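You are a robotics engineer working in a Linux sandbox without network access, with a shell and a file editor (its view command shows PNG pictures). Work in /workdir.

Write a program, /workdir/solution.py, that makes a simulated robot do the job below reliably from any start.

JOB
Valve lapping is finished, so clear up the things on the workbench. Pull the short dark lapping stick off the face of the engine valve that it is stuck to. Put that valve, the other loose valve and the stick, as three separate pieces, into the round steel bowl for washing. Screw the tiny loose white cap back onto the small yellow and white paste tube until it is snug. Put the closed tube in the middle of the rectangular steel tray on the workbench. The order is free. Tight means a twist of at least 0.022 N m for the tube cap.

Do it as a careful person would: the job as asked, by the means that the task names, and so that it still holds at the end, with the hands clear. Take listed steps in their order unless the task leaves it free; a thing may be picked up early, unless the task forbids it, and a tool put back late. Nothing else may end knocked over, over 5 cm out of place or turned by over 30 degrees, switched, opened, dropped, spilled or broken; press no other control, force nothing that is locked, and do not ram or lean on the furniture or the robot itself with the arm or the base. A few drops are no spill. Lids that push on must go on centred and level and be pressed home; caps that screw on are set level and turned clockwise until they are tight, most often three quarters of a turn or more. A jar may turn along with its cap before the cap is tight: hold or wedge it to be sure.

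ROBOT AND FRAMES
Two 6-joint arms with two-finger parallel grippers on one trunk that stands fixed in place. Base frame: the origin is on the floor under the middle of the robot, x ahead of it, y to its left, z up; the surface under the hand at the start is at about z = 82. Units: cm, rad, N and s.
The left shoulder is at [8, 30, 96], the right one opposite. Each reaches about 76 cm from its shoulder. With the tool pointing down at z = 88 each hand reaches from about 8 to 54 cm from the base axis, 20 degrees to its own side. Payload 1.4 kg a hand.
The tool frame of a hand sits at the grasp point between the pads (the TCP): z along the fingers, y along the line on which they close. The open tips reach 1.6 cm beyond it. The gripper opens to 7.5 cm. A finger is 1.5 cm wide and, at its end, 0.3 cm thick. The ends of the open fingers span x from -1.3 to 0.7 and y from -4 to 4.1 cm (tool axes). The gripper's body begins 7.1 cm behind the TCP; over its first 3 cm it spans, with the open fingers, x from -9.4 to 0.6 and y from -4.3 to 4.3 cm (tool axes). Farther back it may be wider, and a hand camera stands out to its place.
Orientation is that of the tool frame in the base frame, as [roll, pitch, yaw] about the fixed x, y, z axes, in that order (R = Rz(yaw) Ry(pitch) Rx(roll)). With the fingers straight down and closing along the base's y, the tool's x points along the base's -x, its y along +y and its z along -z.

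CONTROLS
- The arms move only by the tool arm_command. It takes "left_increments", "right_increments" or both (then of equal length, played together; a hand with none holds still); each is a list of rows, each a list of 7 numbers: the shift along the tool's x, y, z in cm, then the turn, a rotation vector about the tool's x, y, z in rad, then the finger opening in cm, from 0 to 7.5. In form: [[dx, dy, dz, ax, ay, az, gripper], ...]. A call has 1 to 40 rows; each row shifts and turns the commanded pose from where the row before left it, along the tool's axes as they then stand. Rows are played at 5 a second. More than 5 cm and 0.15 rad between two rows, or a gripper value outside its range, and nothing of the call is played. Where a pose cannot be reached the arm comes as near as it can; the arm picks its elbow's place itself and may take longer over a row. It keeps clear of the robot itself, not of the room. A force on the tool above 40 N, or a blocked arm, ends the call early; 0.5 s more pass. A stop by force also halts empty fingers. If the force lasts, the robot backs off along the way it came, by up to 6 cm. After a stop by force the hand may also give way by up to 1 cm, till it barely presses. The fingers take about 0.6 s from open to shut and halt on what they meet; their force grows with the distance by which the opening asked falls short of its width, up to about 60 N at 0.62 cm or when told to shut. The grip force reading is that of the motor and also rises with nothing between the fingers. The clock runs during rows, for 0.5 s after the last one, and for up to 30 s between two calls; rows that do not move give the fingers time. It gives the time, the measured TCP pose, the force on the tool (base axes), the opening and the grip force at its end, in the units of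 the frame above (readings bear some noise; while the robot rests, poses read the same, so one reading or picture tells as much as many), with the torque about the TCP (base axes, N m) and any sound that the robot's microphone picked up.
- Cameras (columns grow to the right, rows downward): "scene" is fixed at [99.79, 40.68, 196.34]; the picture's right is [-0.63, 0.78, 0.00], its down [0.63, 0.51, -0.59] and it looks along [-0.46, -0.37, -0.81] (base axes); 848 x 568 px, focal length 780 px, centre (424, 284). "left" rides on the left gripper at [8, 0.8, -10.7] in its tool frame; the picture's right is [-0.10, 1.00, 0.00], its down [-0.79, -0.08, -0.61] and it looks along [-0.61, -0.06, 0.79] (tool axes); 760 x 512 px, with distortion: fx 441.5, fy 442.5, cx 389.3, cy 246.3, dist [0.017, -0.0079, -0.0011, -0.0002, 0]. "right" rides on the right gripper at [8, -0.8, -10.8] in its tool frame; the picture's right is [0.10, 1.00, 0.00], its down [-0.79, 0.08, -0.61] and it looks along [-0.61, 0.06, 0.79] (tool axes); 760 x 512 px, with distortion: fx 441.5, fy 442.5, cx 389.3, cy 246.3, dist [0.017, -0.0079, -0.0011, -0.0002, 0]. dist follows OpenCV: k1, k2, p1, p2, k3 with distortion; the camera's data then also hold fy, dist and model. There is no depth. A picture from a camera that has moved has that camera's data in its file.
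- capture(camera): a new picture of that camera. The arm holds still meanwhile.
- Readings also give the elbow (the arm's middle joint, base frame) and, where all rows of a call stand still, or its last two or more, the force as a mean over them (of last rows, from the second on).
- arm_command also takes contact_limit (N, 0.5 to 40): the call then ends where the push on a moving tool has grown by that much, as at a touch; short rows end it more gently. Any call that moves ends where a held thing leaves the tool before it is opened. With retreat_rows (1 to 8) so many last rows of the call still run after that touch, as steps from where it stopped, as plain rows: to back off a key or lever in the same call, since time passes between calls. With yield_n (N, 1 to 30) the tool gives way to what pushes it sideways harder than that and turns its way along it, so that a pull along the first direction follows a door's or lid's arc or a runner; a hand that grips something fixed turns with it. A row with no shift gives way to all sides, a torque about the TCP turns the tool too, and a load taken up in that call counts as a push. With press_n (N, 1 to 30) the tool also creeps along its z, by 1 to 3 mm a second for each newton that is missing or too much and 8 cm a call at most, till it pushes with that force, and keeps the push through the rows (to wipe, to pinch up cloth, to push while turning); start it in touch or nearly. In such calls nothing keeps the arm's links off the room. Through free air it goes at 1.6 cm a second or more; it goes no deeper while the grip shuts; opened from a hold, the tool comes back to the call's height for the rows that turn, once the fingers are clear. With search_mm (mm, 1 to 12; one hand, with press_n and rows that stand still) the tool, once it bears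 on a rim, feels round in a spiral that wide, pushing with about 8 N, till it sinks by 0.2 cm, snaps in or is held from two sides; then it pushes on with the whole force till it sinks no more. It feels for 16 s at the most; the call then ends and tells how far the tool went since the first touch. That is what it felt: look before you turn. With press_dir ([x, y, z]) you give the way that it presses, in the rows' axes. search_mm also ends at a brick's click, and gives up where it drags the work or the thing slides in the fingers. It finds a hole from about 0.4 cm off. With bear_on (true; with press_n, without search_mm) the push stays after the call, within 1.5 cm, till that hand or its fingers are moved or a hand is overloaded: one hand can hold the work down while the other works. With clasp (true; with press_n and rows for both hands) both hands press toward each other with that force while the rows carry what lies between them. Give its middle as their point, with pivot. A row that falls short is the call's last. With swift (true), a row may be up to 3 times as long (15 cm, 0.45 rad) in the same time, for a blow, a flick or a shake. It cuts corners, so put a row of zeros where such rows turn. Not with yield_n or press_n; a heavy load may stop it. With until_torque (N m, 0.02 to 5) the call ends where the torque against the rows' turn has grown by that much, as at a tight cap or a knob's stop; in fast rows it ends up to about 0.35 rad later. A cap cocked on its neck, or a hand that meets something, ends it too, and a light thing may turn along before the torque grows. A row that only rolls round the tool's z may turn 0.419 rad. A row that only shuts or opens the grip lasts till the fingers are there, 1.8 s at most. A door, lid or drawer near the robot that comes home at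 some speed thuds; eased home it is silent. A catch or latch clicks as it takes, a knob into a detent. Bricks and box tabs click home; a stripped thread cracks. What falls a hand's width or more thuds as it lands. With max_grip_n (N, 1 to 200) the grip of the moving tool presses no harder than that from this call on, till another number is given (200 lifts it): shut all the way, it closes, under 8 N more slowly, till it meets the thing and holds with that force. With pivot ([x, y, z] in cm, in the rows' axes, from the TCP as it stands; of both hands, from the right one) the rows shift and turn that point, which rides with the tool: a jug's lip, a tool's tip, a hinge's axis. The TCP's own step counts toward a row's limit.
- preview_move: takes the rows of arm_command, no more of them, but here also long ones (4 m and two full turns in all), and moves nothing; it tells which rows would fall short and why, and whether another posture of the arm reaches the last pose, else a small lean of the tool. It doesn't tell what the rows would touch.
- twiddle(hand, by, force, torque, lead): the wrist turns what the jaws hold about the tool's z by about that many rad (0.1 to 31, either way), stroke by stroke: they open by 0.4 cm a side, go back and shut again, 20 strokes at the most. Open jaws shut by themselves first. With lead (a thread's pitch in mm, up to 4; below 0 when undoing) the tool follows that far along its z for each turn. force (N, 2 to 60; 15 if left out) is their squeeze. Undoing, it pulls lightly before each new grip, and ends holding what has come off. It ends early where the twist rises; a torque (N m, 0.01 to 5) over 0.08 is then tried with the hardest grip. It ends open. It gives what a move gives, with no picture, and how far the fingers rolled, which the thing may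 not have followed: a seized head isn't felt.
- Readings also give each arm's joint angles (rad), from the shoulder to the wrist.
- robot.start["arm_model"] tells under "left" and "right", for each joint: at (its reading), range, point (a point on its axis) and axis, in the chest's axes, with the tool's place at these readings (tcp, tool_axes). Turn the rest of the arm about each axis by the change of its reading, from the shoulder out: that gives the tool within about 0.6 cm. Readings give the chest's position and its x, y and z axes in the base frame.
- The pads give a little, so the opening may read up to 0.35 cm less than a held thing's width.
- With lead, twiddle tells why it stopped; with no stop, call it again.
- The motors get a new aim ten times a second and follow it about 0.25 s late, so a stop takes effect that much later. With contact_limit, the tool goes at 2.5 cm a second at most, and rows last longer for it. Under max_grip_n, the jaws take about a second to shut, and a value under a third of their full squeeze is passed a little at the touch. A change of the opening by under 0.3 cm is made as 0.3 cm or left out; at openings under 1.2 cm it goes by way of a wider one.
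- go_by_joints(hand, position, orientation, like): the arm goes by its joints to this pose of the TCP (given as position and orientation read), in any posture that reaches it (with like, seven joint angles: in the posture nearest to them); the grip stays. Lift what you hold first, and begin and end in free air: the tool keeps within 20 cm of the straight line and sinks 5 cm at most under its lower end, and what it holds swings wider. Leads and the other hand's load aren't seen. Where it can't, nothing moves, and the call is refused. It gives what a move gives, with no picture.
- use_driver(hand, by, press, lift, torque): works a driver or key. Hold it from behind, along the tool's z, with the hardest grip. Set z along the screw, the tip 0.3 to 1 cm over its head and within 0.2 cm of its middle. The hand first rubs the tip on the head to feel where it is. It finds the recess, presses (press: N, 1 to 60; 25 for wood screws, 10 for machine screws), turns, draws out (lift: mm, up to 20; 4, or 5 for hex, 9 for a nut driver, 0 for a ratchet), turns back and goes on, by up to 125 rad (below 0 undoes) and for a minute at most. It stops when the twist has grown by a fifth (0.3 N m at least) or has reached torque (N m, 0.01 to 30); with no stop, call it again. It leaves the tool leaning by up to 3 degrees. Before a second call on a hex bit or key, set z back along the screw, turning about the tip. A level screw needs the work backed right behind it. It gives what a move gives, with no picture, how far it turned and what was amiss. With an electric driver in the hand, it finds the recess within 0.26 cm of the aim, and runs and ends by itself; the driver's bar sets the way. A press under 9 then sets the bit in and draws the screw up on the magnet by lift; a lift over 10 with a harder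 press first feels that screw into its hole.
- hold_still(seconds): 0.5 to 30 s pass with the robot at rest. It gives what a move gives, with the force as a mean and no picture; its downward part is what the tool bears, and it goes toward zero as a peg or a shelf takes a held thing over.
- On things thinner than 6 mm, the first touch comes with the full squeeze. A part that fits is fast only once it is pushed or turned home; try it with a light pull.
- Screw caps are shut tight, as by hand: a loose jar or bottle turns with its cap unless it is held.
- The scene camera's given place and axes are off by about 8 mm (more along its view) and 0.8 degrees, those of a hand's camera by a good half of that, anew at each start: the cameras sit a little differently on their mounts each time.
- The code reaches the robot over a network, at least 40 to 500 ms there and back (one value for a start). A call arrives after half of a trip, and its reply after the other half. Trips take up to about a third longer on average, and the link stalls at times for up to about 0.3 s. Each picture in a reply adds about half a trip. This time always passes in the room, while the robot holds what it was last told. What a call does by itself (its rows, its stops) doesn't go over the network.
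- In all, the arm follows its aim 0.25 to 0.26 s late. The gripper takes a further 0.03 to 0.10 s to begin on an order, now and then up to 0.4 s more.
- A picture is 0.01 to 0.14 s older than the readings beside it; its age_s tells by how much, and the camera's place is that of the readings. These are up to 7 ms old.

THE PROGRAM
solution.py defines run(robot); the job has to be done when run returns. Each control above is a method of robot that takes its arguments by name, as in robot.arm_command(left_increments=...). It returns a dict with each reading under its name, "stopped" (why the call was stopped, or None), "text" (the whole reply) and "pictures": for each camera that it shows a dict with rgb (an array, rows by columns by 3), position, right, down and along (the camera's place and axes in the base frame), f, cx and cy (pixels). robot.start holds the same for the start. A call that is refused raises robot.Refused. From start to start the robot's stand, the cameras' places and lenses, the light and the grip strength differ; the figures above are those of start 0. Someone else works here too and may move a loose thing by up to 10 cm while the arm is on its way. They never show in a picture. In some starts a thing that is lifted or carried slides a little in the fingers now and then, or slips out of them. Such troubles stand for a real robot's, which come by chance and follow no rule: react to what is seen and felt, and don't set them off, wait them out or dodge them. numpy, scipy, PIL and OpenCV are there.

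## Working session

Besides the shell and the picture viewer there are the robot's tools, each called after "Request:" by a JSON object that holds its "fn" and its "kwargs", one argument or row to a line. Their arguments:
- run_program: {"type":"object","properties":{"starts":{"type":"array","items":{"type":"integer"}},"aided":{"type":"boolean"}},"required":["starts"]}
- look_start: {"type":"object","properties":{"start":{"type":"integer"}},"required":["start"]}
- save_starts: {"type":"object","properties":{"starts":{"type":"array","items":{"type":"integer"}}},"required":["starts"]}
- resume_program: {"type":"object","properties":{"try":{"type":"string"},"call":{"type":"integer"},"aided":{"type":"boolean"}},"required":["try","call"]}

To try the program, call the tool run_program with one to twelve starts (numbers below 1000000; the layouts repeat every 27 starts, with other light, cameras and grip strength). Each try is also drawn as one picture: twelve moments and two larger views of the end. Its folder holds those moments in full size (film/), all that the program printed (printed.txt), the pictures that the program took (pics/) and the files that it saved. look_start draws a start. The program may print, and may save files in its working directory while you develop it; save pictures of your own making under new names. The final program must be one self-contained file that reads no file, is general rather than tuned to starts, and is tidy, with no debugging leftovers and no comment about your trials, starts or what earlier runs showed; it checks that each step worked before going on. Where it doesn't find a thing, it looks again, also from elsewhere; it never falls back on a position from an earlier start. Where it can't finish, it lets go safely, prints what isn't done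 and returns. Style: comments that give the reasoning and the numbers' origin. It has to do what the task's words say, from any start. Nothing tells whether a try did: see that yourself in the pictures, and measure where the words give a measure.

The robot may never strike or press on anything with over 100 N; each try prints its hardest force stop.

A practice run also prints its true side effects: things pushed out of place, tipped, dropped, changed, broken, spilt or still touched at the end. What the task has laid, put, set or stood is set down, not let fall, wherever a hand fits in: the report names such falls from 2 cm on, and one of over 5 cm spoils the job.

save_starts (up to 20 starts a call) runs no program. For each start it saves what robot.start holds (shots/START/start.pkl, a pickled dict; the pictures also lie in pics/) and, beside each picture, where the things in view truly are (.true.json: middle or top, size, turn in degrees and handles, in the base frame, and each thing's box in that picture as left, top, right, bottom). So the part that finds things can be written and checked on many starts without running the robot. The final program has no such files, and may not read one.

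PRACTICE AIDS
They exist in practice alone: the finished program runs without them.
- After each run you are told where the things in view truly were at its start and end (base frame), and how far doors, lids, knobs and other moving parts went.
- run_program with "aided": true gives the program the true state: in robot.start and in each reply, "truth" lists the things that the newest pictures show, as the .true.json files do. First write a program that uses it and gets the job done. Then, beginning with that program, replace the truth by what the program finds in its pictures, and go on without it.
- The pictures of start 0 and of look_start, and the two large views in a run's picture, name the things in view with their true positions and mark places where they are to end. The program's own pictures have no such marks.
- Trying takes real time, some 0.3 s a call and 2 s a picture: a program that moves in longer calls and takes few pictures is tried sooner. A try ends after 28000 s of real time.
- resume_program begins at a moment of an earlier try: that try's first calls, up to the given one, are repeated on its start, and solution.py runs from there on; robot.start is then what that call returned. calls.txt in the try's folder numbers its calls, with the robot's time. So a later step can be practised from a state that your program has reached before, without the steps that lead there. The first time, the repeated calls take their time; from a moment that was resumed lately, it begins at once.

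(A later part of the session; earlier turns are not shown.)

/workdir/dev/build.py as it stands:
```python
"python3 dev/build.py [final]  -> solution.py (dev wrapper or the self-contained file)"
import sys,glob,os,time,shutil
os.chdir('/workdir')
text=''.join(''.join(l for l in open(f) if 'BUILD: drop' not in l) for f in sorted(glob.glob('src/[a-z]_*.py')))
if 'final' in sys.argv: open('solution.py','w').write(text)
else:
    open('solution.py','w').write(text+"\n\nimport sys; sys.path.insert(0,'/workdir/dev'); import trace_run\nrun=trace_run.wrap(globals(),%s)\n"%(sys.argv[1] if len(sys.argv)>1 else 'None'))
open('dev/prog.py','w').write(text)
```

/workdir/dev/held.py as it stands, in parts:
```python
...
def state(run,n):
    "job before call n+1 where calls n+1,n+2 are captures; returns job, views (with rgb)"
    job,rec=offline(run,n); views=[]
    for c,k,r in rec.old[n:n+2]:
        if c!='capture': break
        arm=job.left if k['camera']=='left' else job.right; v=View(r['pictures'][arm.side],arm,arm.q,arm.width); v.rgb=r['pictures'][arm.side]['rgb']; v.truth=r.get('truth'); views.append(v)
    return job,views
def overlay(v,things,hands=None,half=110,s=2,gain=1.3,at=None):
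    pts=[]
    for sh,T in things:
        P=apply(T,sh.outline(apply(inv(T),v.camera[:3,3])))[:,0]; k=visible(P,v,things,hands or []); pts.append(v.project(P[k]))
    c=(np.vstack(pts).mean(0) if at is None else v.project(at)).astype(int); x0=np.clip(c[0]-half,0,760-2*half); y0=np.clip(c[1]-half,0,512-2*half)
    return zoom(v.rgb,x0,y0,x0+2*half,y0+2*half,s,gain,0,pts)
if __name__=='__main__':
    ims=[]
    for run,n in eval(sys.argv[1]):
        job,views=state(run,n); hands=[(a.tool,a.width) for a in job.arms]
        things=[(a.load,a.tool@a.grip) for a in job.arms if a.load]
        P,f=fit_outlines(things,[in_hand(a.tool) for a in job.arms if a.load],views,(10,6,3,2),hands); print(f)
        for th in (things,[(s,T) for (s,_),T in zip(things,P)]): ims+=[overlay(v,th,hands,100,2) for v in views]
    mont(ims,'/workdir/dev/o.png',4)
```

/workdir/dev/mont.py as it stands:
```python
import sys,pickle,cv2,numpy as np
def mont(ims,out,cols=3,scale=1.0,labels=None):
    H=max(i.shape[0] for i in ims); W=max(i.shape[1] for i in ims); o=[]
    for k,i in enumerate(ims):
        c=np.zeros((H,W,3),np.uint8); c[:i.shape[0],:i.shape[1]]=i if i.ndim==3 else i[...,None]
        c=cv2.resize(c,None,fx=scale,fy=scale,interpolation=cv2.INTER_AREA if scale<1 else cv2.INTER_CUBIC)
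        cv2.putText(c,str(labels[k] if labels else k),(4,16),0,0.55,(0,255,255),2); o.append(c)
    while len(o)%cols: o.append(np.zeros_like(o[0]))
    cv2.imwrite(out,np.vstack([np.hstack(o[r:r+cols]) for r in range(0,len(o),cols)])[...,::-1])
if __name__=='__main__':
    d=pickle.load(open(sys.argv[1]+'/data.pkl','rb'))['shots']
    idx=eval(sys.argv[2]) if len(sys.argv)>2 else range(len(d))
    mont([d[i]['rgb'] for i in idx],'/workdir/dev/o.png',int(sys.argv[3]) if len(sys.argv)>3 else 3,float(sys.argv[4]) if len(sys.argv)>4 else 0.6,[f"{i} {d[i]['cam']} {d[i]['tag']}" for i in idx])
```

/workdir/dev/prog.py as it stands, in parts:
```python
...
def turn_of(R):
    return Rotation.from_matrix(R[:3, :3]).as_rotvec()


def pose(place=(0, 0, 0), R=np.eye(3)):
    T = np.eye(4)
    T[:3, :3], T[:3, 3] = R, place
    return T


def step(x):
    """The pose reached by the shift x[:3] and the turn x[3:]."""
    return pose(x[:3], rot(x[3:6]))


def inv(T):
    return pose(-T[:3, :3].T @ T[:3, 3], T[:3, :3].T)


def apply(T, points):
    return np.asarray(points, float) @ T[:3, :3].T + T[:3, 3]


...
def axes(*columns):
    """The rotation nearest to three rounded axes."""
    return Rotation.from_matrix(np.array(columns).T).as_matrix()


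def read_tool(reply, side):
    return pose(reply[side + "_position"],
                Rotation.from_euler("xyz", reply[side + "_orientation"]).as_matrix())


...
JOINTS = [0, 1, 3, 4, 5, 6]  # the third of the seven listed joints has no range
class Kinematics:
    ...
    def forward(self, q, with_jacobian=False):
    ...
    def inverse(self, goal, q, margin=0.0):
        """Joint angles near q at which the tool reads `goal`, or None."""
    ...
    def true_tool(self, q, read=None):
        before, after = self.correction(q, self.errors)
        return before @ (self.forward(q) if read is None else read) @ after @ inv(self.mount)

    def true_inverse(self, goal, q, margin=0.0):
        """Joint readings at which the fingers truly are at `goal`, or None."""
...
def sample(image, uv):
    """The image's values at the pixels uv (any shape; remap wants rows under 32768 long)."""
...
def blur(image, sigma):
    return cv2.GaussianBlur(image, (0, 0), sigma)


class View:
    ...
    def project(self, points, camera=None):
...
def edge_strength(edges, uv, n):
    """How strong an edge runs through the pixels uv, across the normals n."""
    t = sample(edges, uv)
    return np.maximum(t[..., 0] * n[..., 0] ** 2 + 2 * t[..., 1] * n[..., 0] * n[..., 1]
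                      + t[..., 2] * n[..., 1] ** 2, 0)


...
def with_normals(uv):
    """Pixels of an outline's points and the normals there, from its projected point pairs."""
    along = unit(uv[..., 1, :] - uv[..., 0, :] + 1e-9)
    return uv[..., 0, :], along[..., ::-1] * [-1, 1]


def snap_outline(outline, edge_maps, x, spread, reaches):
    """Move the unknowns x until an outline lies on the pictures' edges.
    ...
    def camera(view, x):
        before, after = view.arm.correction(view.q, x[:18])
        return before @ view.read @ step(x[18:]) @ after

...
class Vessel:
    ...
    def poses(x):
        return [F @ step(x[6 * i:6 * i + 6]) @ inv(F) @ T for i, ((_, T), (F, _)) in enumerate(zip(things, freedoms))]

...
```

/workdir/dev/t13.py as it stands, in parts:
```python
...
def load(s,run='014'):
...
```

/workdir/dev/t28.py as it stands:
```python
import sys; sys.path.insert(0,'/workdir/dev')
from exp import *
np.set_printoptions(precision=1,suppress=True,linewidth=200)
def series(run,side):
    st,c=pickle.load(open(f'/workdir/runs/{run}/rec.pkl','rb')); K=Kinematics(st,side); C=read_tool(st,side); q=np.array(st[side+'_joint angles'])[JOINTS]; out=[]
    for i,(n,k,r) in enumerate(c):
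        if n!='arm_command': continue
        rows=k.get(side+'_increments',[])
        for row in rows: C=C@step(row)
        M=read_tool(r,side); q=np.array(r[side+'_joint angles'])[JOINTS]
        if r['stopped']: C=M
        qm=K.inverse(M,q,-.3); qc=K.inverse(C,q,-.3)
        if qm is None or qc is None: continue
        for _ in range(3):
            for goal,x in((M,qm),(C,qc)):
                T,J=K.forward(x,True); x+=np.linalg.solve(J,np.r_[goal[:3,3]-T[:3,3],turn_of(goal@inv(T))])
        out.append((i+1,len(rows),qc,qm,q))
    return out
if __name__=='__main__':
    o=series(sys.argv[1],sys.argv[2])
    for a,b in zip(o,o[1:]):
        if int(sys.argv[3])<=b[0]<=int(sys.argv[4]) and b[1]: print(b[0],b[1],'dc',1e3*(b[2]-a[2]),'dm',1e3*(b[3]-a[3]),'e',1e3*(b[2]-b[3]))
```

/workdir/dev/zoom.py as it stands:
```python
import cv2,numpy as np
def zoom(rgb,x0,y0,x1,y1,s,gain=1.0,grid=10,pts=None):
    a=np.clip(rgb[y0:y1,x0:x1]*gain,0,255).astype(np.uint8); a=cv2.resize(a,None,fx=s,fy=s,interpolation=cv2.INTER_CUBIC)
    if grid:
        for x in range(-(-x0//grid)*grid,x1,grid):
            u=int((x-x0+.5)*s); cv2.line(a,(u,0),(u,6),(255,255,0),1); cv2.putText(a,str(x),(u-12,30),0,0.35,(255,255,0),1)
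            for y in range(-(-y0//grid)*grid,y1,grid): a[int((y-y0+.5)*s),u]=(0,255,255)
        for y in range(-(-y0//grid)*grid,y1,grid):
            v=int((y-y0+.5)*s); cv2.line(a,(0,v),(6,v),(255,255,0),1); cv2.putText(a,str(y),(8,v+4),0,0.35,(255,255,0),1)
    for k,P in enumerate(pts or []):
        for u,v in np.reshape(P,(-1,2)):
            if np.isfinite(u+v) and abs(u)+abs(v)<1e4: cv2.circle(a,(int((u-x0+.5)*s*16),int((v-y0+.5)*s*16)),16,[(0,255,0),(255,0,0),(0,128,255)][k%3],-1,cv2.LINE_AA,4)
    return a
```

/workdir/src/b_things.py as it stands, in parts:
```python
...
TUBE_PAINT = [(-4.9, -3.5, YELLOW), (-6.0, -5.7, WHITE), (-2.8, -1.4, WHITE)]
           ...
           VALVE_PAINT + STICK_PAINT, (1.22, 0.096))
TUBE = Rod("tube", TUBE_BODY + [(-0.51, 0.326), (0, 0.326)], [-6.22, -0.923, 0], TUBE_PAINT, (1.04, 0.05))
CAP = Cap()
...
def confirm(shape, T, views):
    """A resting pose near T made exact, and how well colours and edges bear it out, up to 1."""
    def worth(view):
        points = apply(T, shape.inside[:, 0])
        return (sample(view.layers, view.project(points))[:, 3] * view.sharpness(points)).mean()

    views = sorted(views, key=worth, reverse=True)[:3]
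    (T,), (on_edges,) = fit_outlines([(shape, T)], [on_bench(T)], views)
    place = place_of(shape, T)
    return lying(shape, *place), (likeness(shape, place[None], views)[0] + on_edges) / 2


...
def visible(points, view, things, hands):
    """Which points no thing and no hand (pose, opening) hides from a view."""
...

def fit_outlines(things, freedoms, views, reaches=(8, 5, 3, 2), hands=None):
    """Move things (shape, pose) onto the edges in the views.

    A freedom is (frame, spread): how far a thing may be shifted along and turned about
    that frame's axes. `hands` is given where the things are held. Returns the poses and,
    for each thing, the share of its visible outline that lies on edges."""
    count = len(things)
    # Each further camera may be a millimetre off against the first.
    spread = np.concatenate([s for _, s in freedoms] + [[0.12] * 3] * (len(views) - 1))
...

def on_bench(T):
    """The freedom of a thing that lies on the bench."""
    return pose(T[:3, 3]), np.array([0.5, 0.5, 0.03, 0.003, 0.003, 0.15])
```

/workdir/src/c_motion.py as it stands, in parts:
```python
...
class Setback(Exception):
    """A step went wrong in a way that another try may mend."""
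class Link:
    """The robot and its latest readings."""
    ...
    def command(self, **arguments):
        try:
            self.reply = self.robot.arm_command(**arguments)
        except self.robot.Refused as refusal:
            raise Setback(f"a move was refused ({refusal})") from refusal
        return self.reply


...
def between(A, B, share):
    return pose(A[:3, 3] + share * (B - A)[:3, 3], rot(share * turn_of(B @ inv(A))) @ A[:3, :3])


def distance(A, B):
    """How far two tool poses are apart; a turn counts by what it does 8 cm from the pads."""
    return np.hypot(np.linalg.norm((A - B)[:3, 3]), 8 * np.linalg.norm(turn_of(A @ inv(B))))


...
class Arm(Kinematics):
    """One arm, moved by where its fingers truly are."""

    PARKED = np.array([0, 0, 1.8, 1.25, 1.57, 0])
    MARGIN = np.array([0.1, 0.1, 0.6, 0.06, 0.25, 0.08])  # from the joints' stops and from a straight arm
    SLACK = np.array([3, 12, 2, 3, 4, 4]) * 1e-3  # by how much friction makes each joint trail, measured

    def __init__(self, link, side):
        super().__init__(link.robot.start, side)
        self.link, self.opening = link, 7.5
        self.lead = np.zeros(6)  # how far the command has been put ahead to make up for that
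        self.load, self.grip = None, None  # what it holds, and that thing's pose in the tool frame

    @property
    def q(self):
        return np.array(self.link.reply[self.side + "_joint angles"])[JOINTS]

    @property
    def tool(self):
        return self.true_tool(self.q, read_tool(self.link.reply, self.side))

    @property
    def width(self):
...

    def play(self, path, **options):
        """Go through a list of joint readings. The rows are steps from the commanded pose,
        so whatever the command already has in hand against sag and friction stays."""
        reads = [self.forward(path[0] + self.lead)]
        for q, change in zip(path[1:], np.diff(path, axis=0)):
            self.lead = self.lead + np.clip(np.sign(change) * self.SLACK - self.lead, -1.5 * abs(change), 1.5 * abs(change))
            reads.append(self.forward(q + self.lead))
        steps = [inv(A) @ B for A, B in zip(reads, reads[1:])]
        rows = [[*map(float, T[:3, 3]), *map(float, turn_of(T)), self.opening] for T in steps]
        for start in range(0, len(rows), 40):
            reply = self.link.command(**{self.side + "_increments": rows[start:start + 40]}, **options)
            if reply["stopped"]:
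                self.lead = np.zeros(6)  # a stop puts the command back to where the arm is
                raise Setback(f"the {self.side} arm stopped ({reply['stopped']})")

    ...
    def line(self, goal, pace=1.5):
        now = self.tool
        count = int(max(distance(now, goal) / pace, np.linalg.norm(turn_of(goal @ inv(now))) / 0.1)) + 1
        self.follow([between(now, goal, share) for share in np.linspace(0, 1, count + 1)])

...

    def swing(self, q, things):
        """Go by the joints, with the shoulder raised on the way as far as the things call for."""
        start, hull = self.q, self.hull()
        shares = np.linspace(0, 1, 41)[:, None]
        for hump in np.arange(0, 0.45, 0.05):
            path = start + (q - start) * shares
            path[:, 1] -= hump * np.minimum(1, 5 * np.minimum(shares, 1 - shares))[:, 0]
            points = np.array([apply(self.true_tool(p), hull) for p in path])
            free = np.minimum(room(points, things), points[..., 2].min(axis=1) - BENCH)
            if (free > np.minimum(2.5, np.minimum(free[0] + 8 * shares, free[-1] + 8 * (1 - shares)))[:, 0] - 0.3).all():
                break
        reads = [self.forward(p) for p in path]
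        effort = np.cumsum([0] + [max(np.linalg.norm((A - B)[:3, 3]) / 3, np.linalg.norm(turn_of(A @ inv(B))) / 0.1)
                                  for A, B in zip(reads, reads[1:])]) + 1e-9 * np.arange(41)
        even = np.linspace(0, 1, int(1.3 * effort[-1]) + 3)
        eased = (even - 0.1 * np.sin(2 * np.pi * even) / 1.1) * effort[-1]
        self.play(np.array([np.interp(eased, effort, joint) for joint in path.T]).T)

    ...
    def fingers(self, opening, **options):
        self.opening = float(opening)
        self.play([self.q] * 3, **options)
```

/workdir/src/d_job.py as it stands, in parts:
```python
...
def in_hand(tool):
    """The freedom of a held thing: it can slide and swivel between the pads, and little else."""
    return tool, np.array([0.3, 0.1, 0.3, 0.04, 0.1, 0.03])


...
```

```bash
cd /workdir; cat > dev/t29.py <<'E'
import sys; sys.path.insert(0,'/workdir/dev')
from exp import *
run,side,a,b=sys.argv[1:5]
st,c=pickle.load(open(f'/workdir/runs/{run}/rec.pkl','rb')); C=read_tool(st,side)
for i,(n,k,r) in enumerate(c):
    if n!='arm_command': continue
    rows=k.get(side+'_increments',[])
    for row in rows: C=C@step(row)
    M=read_tool(r,side)
    if rows and int(a)<=i+1<=int(b): print(i+1,len(rows),'C',C[:3,3],'M-C',(M-C)[:3,3],np.degrees(turn_of(M@inv(C))).round(1),'F',r[side+'_wrist_force'],[x[:30] for x in r if 'reach' in x],r['stopped'] or '')
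    if r['stopped']: C=M
E
python3 dev/t29.py 019_start2 left 99 122; grep -l "out of reach" runs/019*/log.txt; for s in 3 5 6; do for h in left right; do python3 dev/t29.py 019_start$s $h 1 400 | tail -1; done; done
```

```text
99 4 C [38.33  4.82 86.85] M-C [-0.29  0.23 -0.69] [ 0.5  0.7 -0.1] F [-0.9, 0.3, -3.9] [] 
100 17 C [61.52 26.41 93.  ] M-C [-0.1  -0.11  0.44] [ 0.2 -0.4 -0.1] F [-1.8, -1.1, 0.0] [] 
102 6 C [61.59 26.37 85.4 ] M-C [-0.01 -0.11  0.71] [-0.1 -0.8 -0.1] F [-4.0, 0.2, 0.4] [] 
103 3 C [61.57 26.45 84.06] M-C [ 0.5  -0.15  1.04] [-0.2 -1.9 -0. ] F [3.1, 0.1, 2.5] [] 
104 1 C [60.88 26.41 83.82] M-C [ 0.82 -0.12  1.19] [ 0.1 -2.5  0.1] F [-11.5, 0.1, 0.1] [] 
105 1 C [60.86 26.41 83.94] M-C [ 0.85 -0.09  1.12] [ 0.2 -2.3  0.1] F [5.7, -0.6, 2.7] [] 
106 1 C [60.79 26.33 84.07] M-C [ 0.91 -0.09  1.05] [ 0.3 -2.7  0.1] F [12.3, 0.4, 3.4] [] 
107 1 C [60.43 26.42 83.38] M-C [ 0.95 -0.06  1.63] [ 0.1 -3.4  0.1] F [5.4, -1.3, 2.3] [] 
108 1 C [60.57 26.22 83.2 ] M-C [ 0.83 -0.03  1.71] [-0.4 -2.9  0. ] F [-7.8, 0.5, 1.1] [] 
109 2 C [60.57 26.22 83.2 ] M-C [1.09 0.02 1.91] [-0.6 -3.5  0.2] F [-0.2, 0.0, -0.1] ['left hand out of reach, approa'] 
110 2 C [60.61 26.23 84.85] M-C [ 0.36  0.07 -0.09] [-0.8 -4.4  0.2] F [-0.7, -1.1, 0.7] [] 
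111 6 C [61.89 26.11 94.23] M-C [-0.78  0.11 -0.55] [-0.3 -2.9  0.1] F [11.4, 0.6, 0.8] [] 
113 12 C [45.32  9.5  88.37] M-C [-0.11 -0.14 -0.23] [-1.2 -4.4  0.2] F [-5.5, 4.3, -1.1] [] 
115 3 C [44.89  9.62 85.18] M-C [-0.01 -0.03 -0.43] [-1.  -3.6  0.3] F [-0.4, 0.2, 0.9] [] 
116 3 C [44.67  9.54 83.8 ] M-C [ 0.12 -0.02 -0.16] [-1.1 -3.7  0. ] F [0.6, -0.2, 0.9] [] 
118 2 C [44.67  9.54 83.8 ] M-C [ 0.12 -0.07 -0.19] [-0.9 -4.  -0.1] F [-1.8, 1.2, -0.2] [] 
119 4 C [45.11  9.42 87.39] M-C [-0.45  0.13 -1.59] [-0.  -2.6 -0.1] F [-0.2, 0.5, -2.2] [] 
120 11 C [39.39 29.59 87.47] M-C [-0.24 -0.19 -1.56] [-0.6 -2.7 -0.3] F [6.1, -0.9, -0.9] [] 
runs/019_start2/log.txt
152 5 C [33.    3.87 98.24] M-C [ 0.05 -0.07 -0.73] [0.6 0.7 0.2] F [0.1, -1.0, -1.8] [] 
130 1 C [34.64  1.82 94.08] M-C [-0.26  0.14 -0.21] [-0.6 -0.5  0.5] F [-5.6, 0.4, 0.7] [] 
229 16 C [30.68 30.19 98.66] M-C [ 0.58 -0.37 -0.15] [-0.3 -0.1 -0.7] F [2.9, -1.2, 0.7] [] 
239 22 C [ 30.76 -30.23  98.71] M-C [0.24 0.17 0.  ] [ 0.3  0.1 -0. ] F [0.1, -0.2, 0.5] [] 
133 1 C [33.42  3.96 97.89] M-C [-0.   -0.04  0.21] [-0.1 -0.2 -0.3] F [0.7, -0.3, 1.6] [] 
130 1 C [34.18  2.16 93.92] M-C [ 0.17 -0.16  0.14] [-0.7 -0.6 -0.2] F [-0.8, -0.5, 0.3] [] 
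```

```bash
cd /workdir; cat > dev/t30.py <<'E'
from t28 import *
import matplotlib; matplotlib.use('Agg'); import matplotlib.pyplot as plt
fig,ax=plt.subplots(2,3,figsize=(15,9))
for col,(run,last) in zip('rgbk',(('019_start2',100),('019_start3',999),('019_start5',999),('019_start6',999))):
  for side,m in(('left','.'),('right','x')):
    o=series(run,side); D=[(b[2]-a[3],b[3]-a[3],b[1]) for a,b in zip(o,o[1:]) if 0<b[1]<=3 and b[0]<last and b[4][2]>1.1 and np.abs(b[2]-a[2]).max()>1e-4]
    for j,a in enumerate(ax.flat): a.plot([1e3*d[0][j] for d in D],[1e3*(d[0][j]-d[1][j]) for d in D],col+m)
for a in ax.flat: a.set_xlim(-50,50); a.set_ylim(-22,22); a.grid(); a.plot([-20,20],[-20,20],'y',lw=.5)
plt.tight_layout(); plt.savefig('dev/o.png',dpi=90)
E
PYTHONPATH=dev python3 dev/t30.py
```

```text
Traceback (most recent call last):
  File "/workdir/dev/t30.py", line 1, in <module>
    from t28 import *
  File "/workdir/dev/t28.py", line 2, in <module>
    from exp import *
  File "/workdir/dev/exp.py", line 2, in <module>
    import prog,trace_run; from prog import *
    ^^^^^^^^^^^^^^^^^^^^^
  File "/workdir/dev/prog.py", line 3, in <module>
    import cv2
ModuleNotFoundError: No module named 'cv2'
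```

```bash
cd /workdir; python3 dev/t30.py
```

```text
Traceback (most recent call last):
  File "/workdir/dev/t30.py", line 2, in <module>
    import matplotlib; matplotlib.use('Agg'); import matplotlib.pyplot as plt
    ^^^^^^^^^^^^^^^^^
ModuleNotFoundError: No module named 'matplotlib'
```

```bash
cd /workdir; cat > dev/plot.py <<'E'
import cv2,numpy as np
COL=[(220,0,0),(0,160,0),(0,0,220),(0,0,0),(200,120,0),(160,0,200),(0,160,160),(120,120,120)]
def plot(series,xl,yl,grid,size=(480,360),line=False):
    im=np.full((size[1],size[0],3),255,np.uint8); f=lambda x,y:(int((x-xl[0])/(xl[1]-xl[0])*size[0]),int((yl[1]-y)/(yl[1]-yl[0])*size[1]))
    for x in np.arange(np.ceil(xl[0]/grid[0])*grid[0],xl[1],grid[0]): cv2.line(im,f(x,yl[0]),f(x,yl[1]),(220,220,220)); cv2.putText(im,'%g'%round(x,3),f(x,yl[0]),0,.35,(0,0,0))
    for y in np.arange(np.ceil(yl[0]/grid[1])*grid[1],yl[1],grid[1]): cv2.line(im,f(xl[0],y),f(xl[1],y),(220,220,220)); cv2.putText(im,'%g'%round(y,3),f(xl[0],y),0,.35,(0,0,0))
    for k,(X,Y) in enumerate(series):
        P=[f(np.clip(x,-1e4,1e4),np.clip(y,-1e4,1e4)) for x,y in zip(X,Y)]
        for p in P: cv2.circle(im,p,2,COL[k%8],-1)
        if line: cv2.polylines(im,[np.array(P)],False,COL[k%8])
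    return im
E
cat > dev/t30.py <<'E'
from t28 import *
from plot import plot; from mont import mont
S=[[] for j in range(6)]
for (run,last) in (('019_start2',100),('019_start3',999),('019_start5',999),('019_start6',999)):
  D=[]
  for side in('left','right'):
    o=series(run,side); D+=[(b[2]-a[3],b[3]-a[3],b[1]) for a,b in zip(o,o[1:]) if 0<b[1]<=3 and b[0]<last and b[4][2]>1.1 and np.abs(b[2]-a[2]).max()>1e-4]
  for j in range(6): S[j].append(([1e3*d[0][j] for d in D],[1e3*(d[0][j]-d[1][j]) for d in D]))
mont([plot(s,(-50,50),(-22,22),(10,5)) for s in S],'dev/o.png',3)
E
python3 dev/t30.py
```

```text
(no output)
```

View /workdir/dev/o.png

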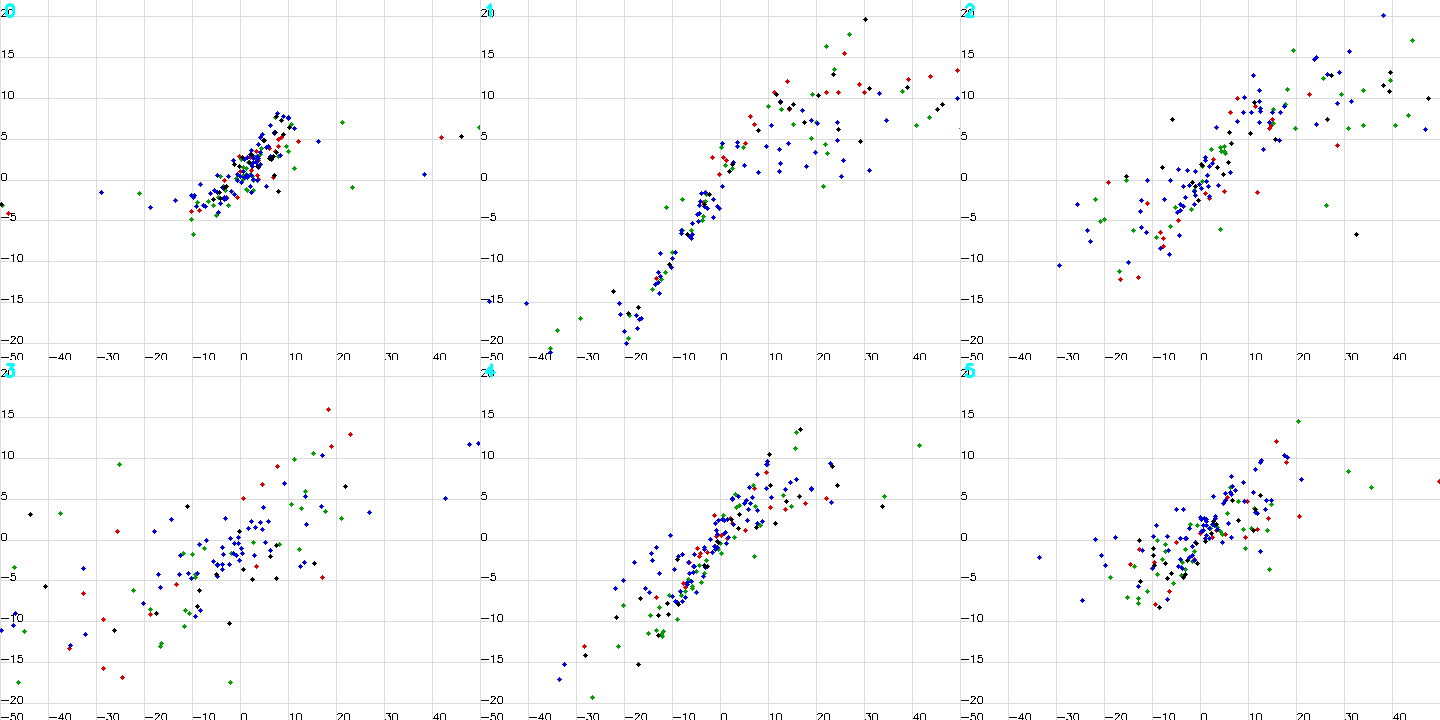

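```bash
cd /workdir
python3 - <<'E'
p='src/c_motion.py'; s=open(p).read()
a=s.index("    SLACK = np.array"); b=s.index("    @property\n    def width")
s=s[:a]+'''    SLACK = np.array([3.5, 12, 7, 7, 7, 4.5]) * 1e-3  # by how much friction makes each joint trail, measured

    def __init__(self, link, side):
        super().__init__(link.robot.start, side)
        self.link, self.opening = link, 7.5
        self.commanded = read_tool(link.reply, side)  # rows are steps from this pose, so it is kept count of
        self.sag = np.array([0, -4e-3, 0, 0, 0, 0])  # what the joints lack whichever way they move
        self.load, self.grip = None, None  # what it holds, and that thing's pose in the tool frame

    @property
    def q(self):
        """The joint angles, made finer by the pose reading."""
        q = np.array(self.link.reply[self.side + "_joint angles"])[JOINTS]
        exact = self.inverse(read_tool(self.link.reply, self.side), q, -0.15)
        return q if exact is None else exact

    @property
    def tool(self):
        return self.true_tool(self.q, read_tool(self.link.reply, self.side))

'''+s[b:]
a=s.index("    def play(self"); b=s.index("    def swing(self")
s=s[:a]+'''    def send(self, aims, **options):
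        """Command a list of poses as they would be read."""
        for start in range(0, len(aims), 40):
            part = aims[start:start + 40]
            steps = [inv(A) @ B for A, B in zip([self.commanded] + part, part)]
            rows = [[*map(float, T[:3, 3]), *map(float, turn_of(T)), self.opening] for T in steps]
            reply = self.link.command(**{self.side + "_increments": rows}, **options)
            short = any(key.startswith(self.side + " hand out of reach") for key in reply)
            self.commanded = read_tool(reply, self.side) if reply["stopped"] or short else part[-1]
            if reply["stopped"]:
                raise Setback(f"the {self.side} arm stopped ({reply['stopped']})")

    def play(self, path):
        """Go through a list of joint readings, commanding each joint ahead of its friction."""
        last, lead, aims = self.q, np.zeros(6), []
        for q in path:
            lead = np.clip(lead + 2 * (q - last), -self.SLACK, self.SLACK)
            aims.append(self.forward(q + lead + self.sag))
            last = q
        self.send(aims)

    def follow(self, poses):
        """Go through a list of true tool poses. Returns the joint readings meant for the last."""
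        path = [self.q]
        for goal in poses:
            path.append(self.true_inverse(goal, path[-1], -0.15))
            if path[-1] is None:
                raise Setback(f"the {self.side} arm cannot follow a path")
        self.play(path[1:])
        return path[-1]

    def line(self, goal, pace=1.5):
        now = self.tool
        count = int(max(distance(now, goal) / pace, np.linalg.norm(turn_of(goal @ inv(now))) / 0.09)) + 1
        return self.follow([between(now, goal, share) for share in np.linspace(0, 1, count + 1)[1:]])

    def settle(self, goal, tolerance=0.15, pace=1.5):
        """Go straight to a pose in free air. Each move ends a millimetre or two off by chance,
        so it is repeated, and only a share of each miss is put down to sag."""
        for _ in range(6):
            miss = self.line(goal, pace) - self.q
            self.sag = np.clip(self.sag + 0.25 * miss, -0.03, 0.03)
            if distance(self.tool, goal) < tolerance:
                break

'''+s[b:]
s=s.replace("for joint in path.T]).T)","for joint in path.T]).T[1:])")
s=s.replace("self.play([self.q] * 3, **options)","self.send([self.commanded] * 2, **options)")
open(p,'w').write(s)
E
python3 dev/build.py
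cat > solution.py <<'E'
import sys; sys.path.insert(0,'/workdir/dev')
from exp import *
def run(robot):
    link=Link(robot); L=Arm(link,'left'); R=Arm(link,'right'); R.swing(R.PARKED,{}); rng=np.random.default_rng(0); out=[]
    for q in ([0.63,0.28,1.57,0.94,1.37,0.54],[0.57,0.3,1.77,0.52,1.61,0.09]):
        L.swing(np.array(q),{}); T0=L.true_tool(np.array(q))
        for k in range(24):
            var=k%3; goal=T0@step(np.r_[rng.normal(size=2)*.3,-1.0*(k//3%2),0,0,0]); row=[]
            for it in range(4):
                q0=L.q; now=L.tool; n=(1,3,3)[var]
                qg=L.follow([between(now,goal,s) for s in np.linspace(0,1,n+1)[1:]]+[goal]*2*(var==2))
                L.sag=L.sag+.25*(qg-L.q); row.append(distance(L.tool,goal)); out.append((var,it,q0,qg,L.q,L.sag.copy(),L.inverse(L.commanded,L.q,-.2),(L.tool-goal)[:3,3]))
            print(var,np.round(row,2),np.round(L.sag*1e3),file=open('log.txt','a'))
    pickle.dump(out,open('out.pkl','wb'))
E
```

```text
(no output)
```

Request:
{"fn": "run_program", "kwargs": {
  "starts": [3,6],
  "aided": true
}}

```text
start 3: the program ran to its end; ended at 271 s after 195 calls; force stops 0; side effects: none; picture: runs/020_start3/film.png
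truly, at the start (base frame, cm): intake valve middle [46.9, 10.4, 83.5], turned -90.0 degrees; steel wash bowl middle [58.0, 23.0, 85.0], turned -90.0 degrees; exhaust valve middle [42.9, 20.2, 82.6], turned 148.0 degrees; lapping stick middle [40.9, 13.2, 82.9], turned -90.0 degrees; valve paste tube middle [40.0, -11.1, 82.9], turned 90.0 degrees; small steel tray middle [56.0, -17.0, 84.0], turned -90.0 degrees; wire brush middle [37.4, -43.6, 82.8], turned -90.0 degrees; paint brush middle [60.0, -43.0, 82.7], turned -70.0 degrees; tube cap middle [40.0, 5.0, 82.4], turned -90.0 degrees; cotton rag middle [62.8, 62.6, 82.1], its own corners [[52.0, 73.3, 82.2], [52.1, 51.7, 82.2], [73.9, 51.8, 82.1], [73.5, 73.8, 82.2]], 98% lying open
truly, at the end (base frame, cm): intake valve middle [46.9, 10.4, 83.5], turned -90.0 degrees; steel wash bowl middle [58.0, 23.0, 85.0], turned -90.0 degrees; exhaust valve middle [42.9, 20.2, 82.6], turned 148.0 degrees; lapping stick middle [40.9, 13.2, 82.9], turned -90.0 degrees; valve paste tube middle [40.0, -11.1, 82.9], turned 90.0 degrees; small steel tray middle [56.0, -17.0, 84.0], turned -90.0 degrees; tube cap middle [40.0, 5.0, 82.4], turned -90.0 degrees; wire brush middle [37.4, -43.6, 82.8], turned -90.0 degrees; paint brush middle [60.0, -43.0, 82.7], turned -70.0 degrees; cylinder head middle [78.4, 4.5, 86.5], turned 180.0 degrees

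start 6: the program ran to its end; ended at 265 s after 195 calls; force stops 0; side effects: none; picture: runs/020_start6/film.png
truly, at the start (base frame, cm): intake valve middle [51.9, 5.4, 83.5], turned -90.0 degrees; steel wash bowl middle [63.0, 18.0, 85.0], turned -90.0 degrees; exhaust valve middle [47.9, 15.2, 82.6], turned 148.0 degrees; lapping stick middle [45.9, 8.2, 82.9], turned -90.0 degrees; valve paste tube middle [45.0, -16.1, 82.9], turned 90.0 degrees; small steel tray middle [61.0, -22.0, 84.0], turned -90.0 degrees; wire brush middle [42.4, -48.6, 82.8], turned -90.0 degrees; tube cap middle [45.0, 0.0, 82.4], turned -90.0 degrees; paint brush middle [65.0, -48.0, 82.7], turned -70.0 degrees; cotton rag middle [67.8, 57.6, 82.1], its own corners [[57.0, 68.3, 82.2], [57.1, 46.7, 82.2], [78.9, 46.8, 82.1], [78.5, 68.8, 82.2]], 98% lying open
truly, at the end (base frame, cm): intake valve middle [51.9, 5.4, 83.5], turned -90.0 degrees; steel wash bowl middle [63.0, 18.0, 85.0], turned -90.0 degrees; exhaust valve middle [47.9, 15.2, 82.6], turned 148.0 degrees; lapping stick middle [45.9, 8.2, 82.9], turned -90.0 degrees; valve paste tube middle [45.0, -16.1, 82.9], turned 90.0 degrees; small steel tray middle [61.0, -22.0, 84.0], turned -90.0 degrees; tube cap middle [45.0, 0.0, 82.4], turned -90.0 degrees; wire brush middle [42.4, -48.6, 82.8], turned -90.0 degrees; left workbench drawer middle [49.7, 26.7, 67.0], slid to 0.0 (shut 0.0, open 32.0); right workbench drawer middle [49.7, -31.8, 67.0], slid to 0.0 (shut 0.0, open 32.0); paint brush middle [65.0, -48.0, 82.7], turned -70.0 degrees; cylinder head middle [83.4, -0.5, 86.5], turned 180.0 degrees
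truly, parts that move: left workbench drawer slides from 0 (shut) to 320 (open) mm: 0 at the start, 0 to 0 on the way, 0 at the end; right workbench drawer slides from 0 (shut) to 320 (open) mm: 0 at the start, 0 to 0 on the way, 0 at the end
```

```bash
cd /workdir; cat > dev/t31.py <<'E'
import pickle,numpy as np,sys; sys.path.insert(0,'dev')
from plot import plot; from mont import mont
np.set_printoptions(precision=2,suppress=True,linewidth=200)
O=[pickle.load(open(f'runs/020_start{s}/out.pkl','rb')) for s in(3,6)]
for o in O:
  for half in (o[:96],o[96:]):
    for var in range(3):
        print(var,[np.sqrt(np.mean([x[7]**2 for x in half if x[0]==var and x[1]==it],0)) for it in range(4)])
ims=[]
for j in range(6): ims.append(plot([([1e3*(x[6]-x[2])[j] for x in h],[1e3*(x[6]-x[4])[j] for x in h]) for o in O for h in(o[:96],o[96:])],(-40,40),(-25,25),(10,5)))
mont(ims,'dev/o.png',3)
E
python3 dev/t31.py; head -24 runs/020_start3/log.txt
```

```text
0 [array([0.07, 0.07, 0.09]), array([0.07, 0.08, 0.09]), array([0.07, 0.06, 0.1 ]), array([0.07, 0.06, 0.09])]
1 [array([0.1 , 0.05, 0.08]), array([0.1 , 0.06, 0.09]), array([0.06, 0.05, 0.06]), array([0.05, 0.06, 0.07])]
2 [array([0.09, 0.06, 0.14]), array([0.07, 0.07, 0.11]), array([0.06, 0.06, 0.05]), array([0.08, 0.05, 0.06])]
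0 [array([0.08, 0.08, 0.18]), array([0.07, 0.07, 0.13]), array([0.05, 0.05, 0.08]), array([0.07, 0.08, 0.08])]
1 [array([0.08, 0.07, 0.14]), array([0.05, 0.06, 0.11]), array([0.06, 0.07, 0.11]), array([0.07, 0.06, 0.08])]
2 [array([0.12, 0.06, 0.08]), array([0.06, 0.07, 0.13]), array([0.07, 0.05, 0.11]), array([0.07, 0.04, 0.09])]
0 [array([0.09, 0.08, 0.15]), array([0.08, 0.05, 0.05]), array([0.06, 0.06, 0.05]), array([0.06, 0.05, 0.07])]
1 [array([0.09, 0.06, 0.12]), array([0.07, 0.03, 0.07]), array([0.07, 0.05, 0.07]), array([0.06, 0.04, 0.08])]
2 [array([0.08, 0.09, 0.1 ]), array([0.11, 0.06, 0.07]), array([0.07, 0.05, 0.08]), array([0.05, 0.06, 0.06])]
0 [array([0.09, 0.09, 0.13]), array([0.09, 0.04, 0.1 ]), array([0.11, 0.08, 0.08]), array([0.08, 0.05, 0.1 ])]
1 [array([0.07, 0.09, 0.12]), array([0.07, 0.05, 0.05]), array([0.04, 0.08, 0.05]), array([0.08, 0.07, 0.04])]
2 [array([0.07, 0.08, 0.13]), array([0.07, 0.04, 0.07]), array([0.05, 0.05, 0.08]), array([0.05, 0.04, 0.08])]
0 [0.09 0.06 0.08 0.05] [-0. -6.  3. -1. -1. -0.]
1 [0.12 0.12 0.13 0.14] [ 0. -6.  3. -1. -2. -1.]
2 [0.15 0.17 0.08 0.07] [-0. -5.  2.  0. -1. -1.]
0 [0.09 0.12 0.16 0.13] [-1. -1. -2.  2. -0. -1.]
1 [0.14 0.22 0.09 0.16] [ 0. -4.  0.  1. -0. -2.]
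2 [0.11 0.25 0.02 0.07] [-0. -5.  1.  1. -0. -1.]
0 [0.14 0.14 0.11 0.13] [-1. -2. -1. -0. -1. -0.]
1 [0.11 0.11 0.07 0.05] [ 1. -3. -1.  0. -0. -1.]
2 [0.14 0.07 0.08 0.09] [ 0. -0. -3.  1. -2. -0.]
0 [0.1  0.12 0.09 0.06] [-1. -2.  0.  1. -2. -3.]
1 [0.09 0.14 0.05 0.09] [-1. -1. -0.  0. -1. -2.]
2 [0.31 0.21 0.08 0.12] [-1. -2. -0.  2. -2. -2.]
0 [0.15 0.23 0.16 0.22] [-1. -2. -2.  2. -1. -1.]
1 [0.16 0.12 0.08 0.07] [-0. -2. -3.  4.  0. -1.]
2 [0.17 0.17 0.13 0.25] [-1. -6.  2.  1. -1. -1.]
0 [0.12 0.2  0.11 0.15] [-3. -3.  0.  3. -1. -1.]
1 [0.23 0.09 0.09 0.1 ] [-2. -5.  2.  3. -2. -1.]
2 [0.11 0.13 0.21 0.07] [-1. -5.  1.  3. -1. -0.]
0 [0.22 0.08 0.22 0.14] [ 0. -3.  3.  1.  1.  1.]
1 [0.1  0.2  0.12 0.12] [-0. -5.  2.  1.  1. -0.]
2 [0.15 0.09 0.07 0.09] [-0. -7.  3. -0.  1. -1.]
0 [0.13 0.07 0.18 0.1 ] [-1. -5.  2.  0. -0. -1.]
1 [0.15 0.17 0.18 0.09] [ 0. -8.  4. -3. -0.  1.]
2 [0.18 0.11 0.07 0.08] [-0. -6.  0.  0. -0. -0.]
```

View /workdir/dev/o.png

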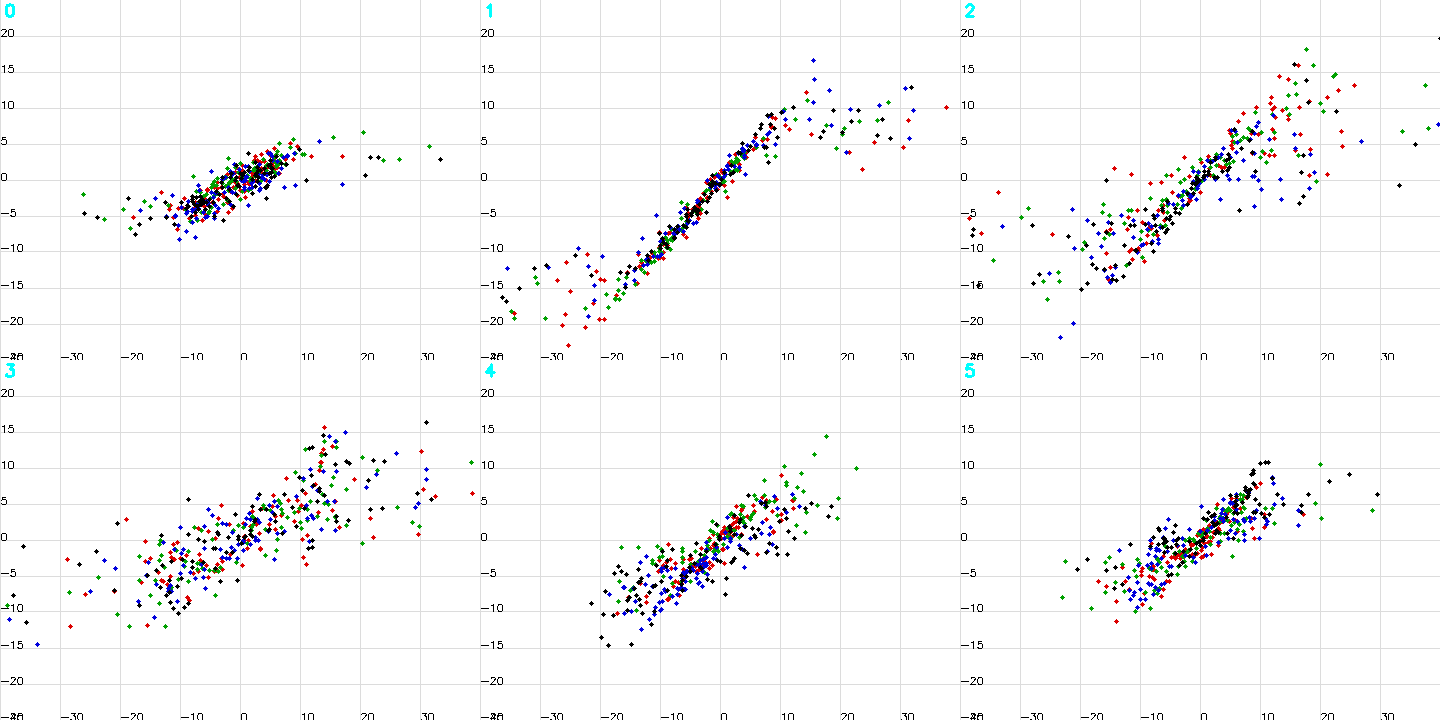

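```bash
cd /workdir; python3 - <<'E'
p='src/b_things.py'; s=open(p).read()
a=s.index("def fit_outlines("); b=s.index("def on_bench(")
s=s[:a]+'''def scout(pairs, frame, spread, view):
    """The pixels at which an outline fits best, sought widely so that no neighbouring edge
    misleads the exact fit: random poses, drawn ever nearer to the best ones so far."""
    local, chance, best = apply(inv(frame), pairs), np.random.default_rng(0), np.zeros((1, 6))
    for scale, softness in ((1.3, 2.5), (0.5, 2), (0.25, 1.5), (0.12, 1)):
        x = best[chance.integers(len(best), size=2000)] + scale * spread * chance.normal(size=(2000, 6))
        moved = local + x[:, None, None, :3] + np.cross(x[:, None, None, 3:], local)
        uv, n = with_normals(view.project(apply(frame, moved)))
        score = np.sqrt(edge_strength(blur(view.edges, softness), uv, n)).mean(axis=1)
        order = np.argsort(0.001 * ((x / spread) ** 2).sum(axis=1) - score)
        best = x[order[:40]]
    return uv[order[0]]


def fit_outlines(things, freedoms, views, holders=None):
    """Move things (shape, pose) onto the edges in the views.

    A freedom is (frame, spread): how far a thing may be shifted along and turned about that
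    frame's axes. For held things, `holders` tells which view's hand each belongs to.
    Returns the poses, the share of each outline that lies on edges, and how far the last
    view's hand is from where the calibration has it, if the first one's is right."""
    held, count = holders is not None, len(things)
    play = 0.3 if held else 0.12  # the calibration is less exact far from the survey's postures
    spread = np.concatenate([s for _, s in freedoms] + [[play] * 3] * (len(views) - 1))

    def shifts(x):
        return np.r_[0, 0, 0, x[6 * count:]].reshape(-1, 3)

    def poses(x):
        return [pose(shifts(x)[holders[i] if held else 0]) @ F @ step(x[6 * i:6 * i + 6]) @ inv(F) @ T
                for i, ((_, T), (F, _)) in enumerate(zip(things, freedoms))]

    def outline(x):
        moved = poses(x)
        return [views[k].project(apply(moved[i], pairs) - shifts(x)[k]) for k, i, pairs in parts]

    def visible_parts(x):
        for k, view in enumerate(views):
            seen = [(shape, pose(-shifts(x)[k]) @ T) for (shape, _), T in zip(things, poses(x))]
            hands = [(pose(shift - shifts(x)[k]) @ v.tool, v.opening) for v, shift in zip(views, shifts(x)) if held]
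            for i, (shape, T) in enumerate(seen):
                pairs = shape.outline(apply(inv(T), view.camera[:3, 3]))
                points = apply(T, pairs[:, 0])
                keep = visible(points, view, seen, hands)
                if not held:
                    keep &= sample(view.layers, view.project(points))[:, 3] > 0.99
                if keep.sum() > 4:
                    yield k, i, pairs[keep]

    x = np.zeros(len(spread))
    if held:
        parts, marks = list(visible_parts(x)), []
        for k, i, pairs in parts:
            frame, own = freedoms[i]
            wide = np.hypot(own, np.repeat([play * (holders[i] != k), 0], 3))
            marks.append(scout(apply(things[i][1], pairs), frame, wide, views[k]))
        x = least_squares(lambda x: np.concatenate([(uv[:, 0] - mark).ravel() / 5 for uv, mark in zip(outline(x), marks)]
                                                   + [x / spread]), x, x_scale=spread).x
    for reaches in ((4, 3) if held else (8, 5), (3, 2)):  # what is hidden changes as the things move
        parts = list(visible_parts(x))
        if not parts:
            return poses(x), np.zeros(count), np.zeros(3)
        x, fits = snap_outline(outline, [views[k].edges for k, _, _ in parts], x, spread, reaches)
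    fits = [np.concatenate([fit for fit, part in zip(fits, parts) if part[1] == i] + [[]]) for i in range(count)]
    return poses(x), np.array([fit.sum() / max(len(fit), 15) for fit in fits]), shifts(x)[-1]


'''+s[b:]
s=s.replace("(T,), (on_edges,) = fit_outlines(","(T,), (on_edges,), _ = fit_outlines(")
s=s.replace("[-6.22, -0.923, 0], TUBE_PAINT","[-6.22, -5.2, -0.923, 0], TUBE_PAINT")
open(p,'w').write(s)
p='dev/held.py'; s=open(p).read()
s=s[:s.index("if __name__")]+'''if __name__=='__main__':
    ims=[]; import time
    for run,n in eval(sys.argv[1]):
        job,views=state(run,n); t=time.time()
        things=[(a.load,a.tool@a.grip) for a in job.arms if a.load]
        P,f,e=fit_outlines(things,[in_hand(a.tool) for a in job.arms if a.load],views,[k for k,a in enumerate(job.arms) if a.load]); D=inv(P[-1])@P[0]
        print(run,n,f,'e',e,'rel',D[:3,3],'tilt %.1f'%np.degrees(np.arccos(min(1,D[0,0]))),[((inv(pose(e*k)@a.tool)@T)[:3,3],(inv(a.tool)@T)[:3,0]) for k,(a,T) in enumerate(zip(job.arms,P))],'%.1fs'%(time.time()-t))
        ims+=[overlay(v,[(s,pose(-e*k)@T) for (s,_),T in zip(things,P)],[(pose(e*(j-k))@a.tool,a.width) for j,a in enumerate(job.arms)],100,2) for k,v in enumerate(views)]
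    mont(ims,'/workdir/dev/o.png',4)
'''
open(p,'w').write(s)
E
python3 dev/build.py; grep -n "measure cap" runs/019_start5/log.txt | head -2 | cut -c1-200; python3 dev/held.py "[('019_start3',133),('019_start3',137),('019_start6',133),('019_start2',136),('019_start2',146)]"
```

```text
80:138   258s    measure cap in left [0.09 0.05 1.65] x[-0.    0.02 -1.  ] fit 0.88 | tube in right [2.08 0.1  0.95] x[ 1.    0.01 -0.05] fit 0.73 | cap on tube [1.15 0.06 0.09] tilt 0.6 [2]
82:143   262s    measure cap in left [0.07 0.03 1.66] x[ 0.01  0.01 -1.  ] fit 0.88 | tube in right [ 2.   -0.    0.97] x[ 1.    0.01 -0.05] fit 0.78 | cap on tube [ 0.62 -0.07  0.02] tilt 0.4 [2]
019_start3 133 [0.91 0.45] e [-0.04  0.15 -0.13] rel [ 1.52 -0.04  1.55] tilt 12.7 [(array([ 0.  , -0.08,  1.75]), array([ 0.02,  0.01, -1.  ])), (array([ 1.53, -0.23,  1.78]), array([ 0.98, -0.04,  0.17]))] 1.6s
019_start3 137 [0.75 0.67] e [ 0.05 -0.07  0.1 ] rel [ 0.83 -0.04  0.48] tilt 1.3 [(array([-0.05, -0.06,  1.8 ]), array([ 0.02, -0.03, -1.  ])), (array([ 1.67, -0.27,  1.1 ]), array([ 1.  , -0.06, -0.05]))] 1.3s
019_start6 133 [0.85 0.64] e [ 0.19 -0.11 -0.18] rel [1.27 0.1  0.09] tilt 1.8 [(array([0.06, 0.06, 1.77]), array([ 0.02, -0.01, -1.  ])), (array([2.07, 0.11, 0.86]), array([ 1.  ,  0.02, -0.05]))] 1.3s
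019_start2 136 [0.9  0.43] e [-0.1   0.48 -0.32] rel [1.85 0.28 1.28] tilt 12.6 [(array([0.1 , 0.03, 1.74]), array([ 0.02,  0.02, -1.  ])), (array([1.28, 0.07, 1.27]), array([0.98, 0.02, 0.19]))] 1.3s
019_start2 146 [0.91 0.43] e [-0.07  0.29 -0.06] rel [1.13 0.03 1.2 ] tilt 12.9 [(array([ 0.06, -0.01,  1.73]), array([ 0.02, -0.  , -1.  ])), (array([1.29, 0.13, 1.46]), array([0.98, 0.02, 0.19]))] 1.3s
```

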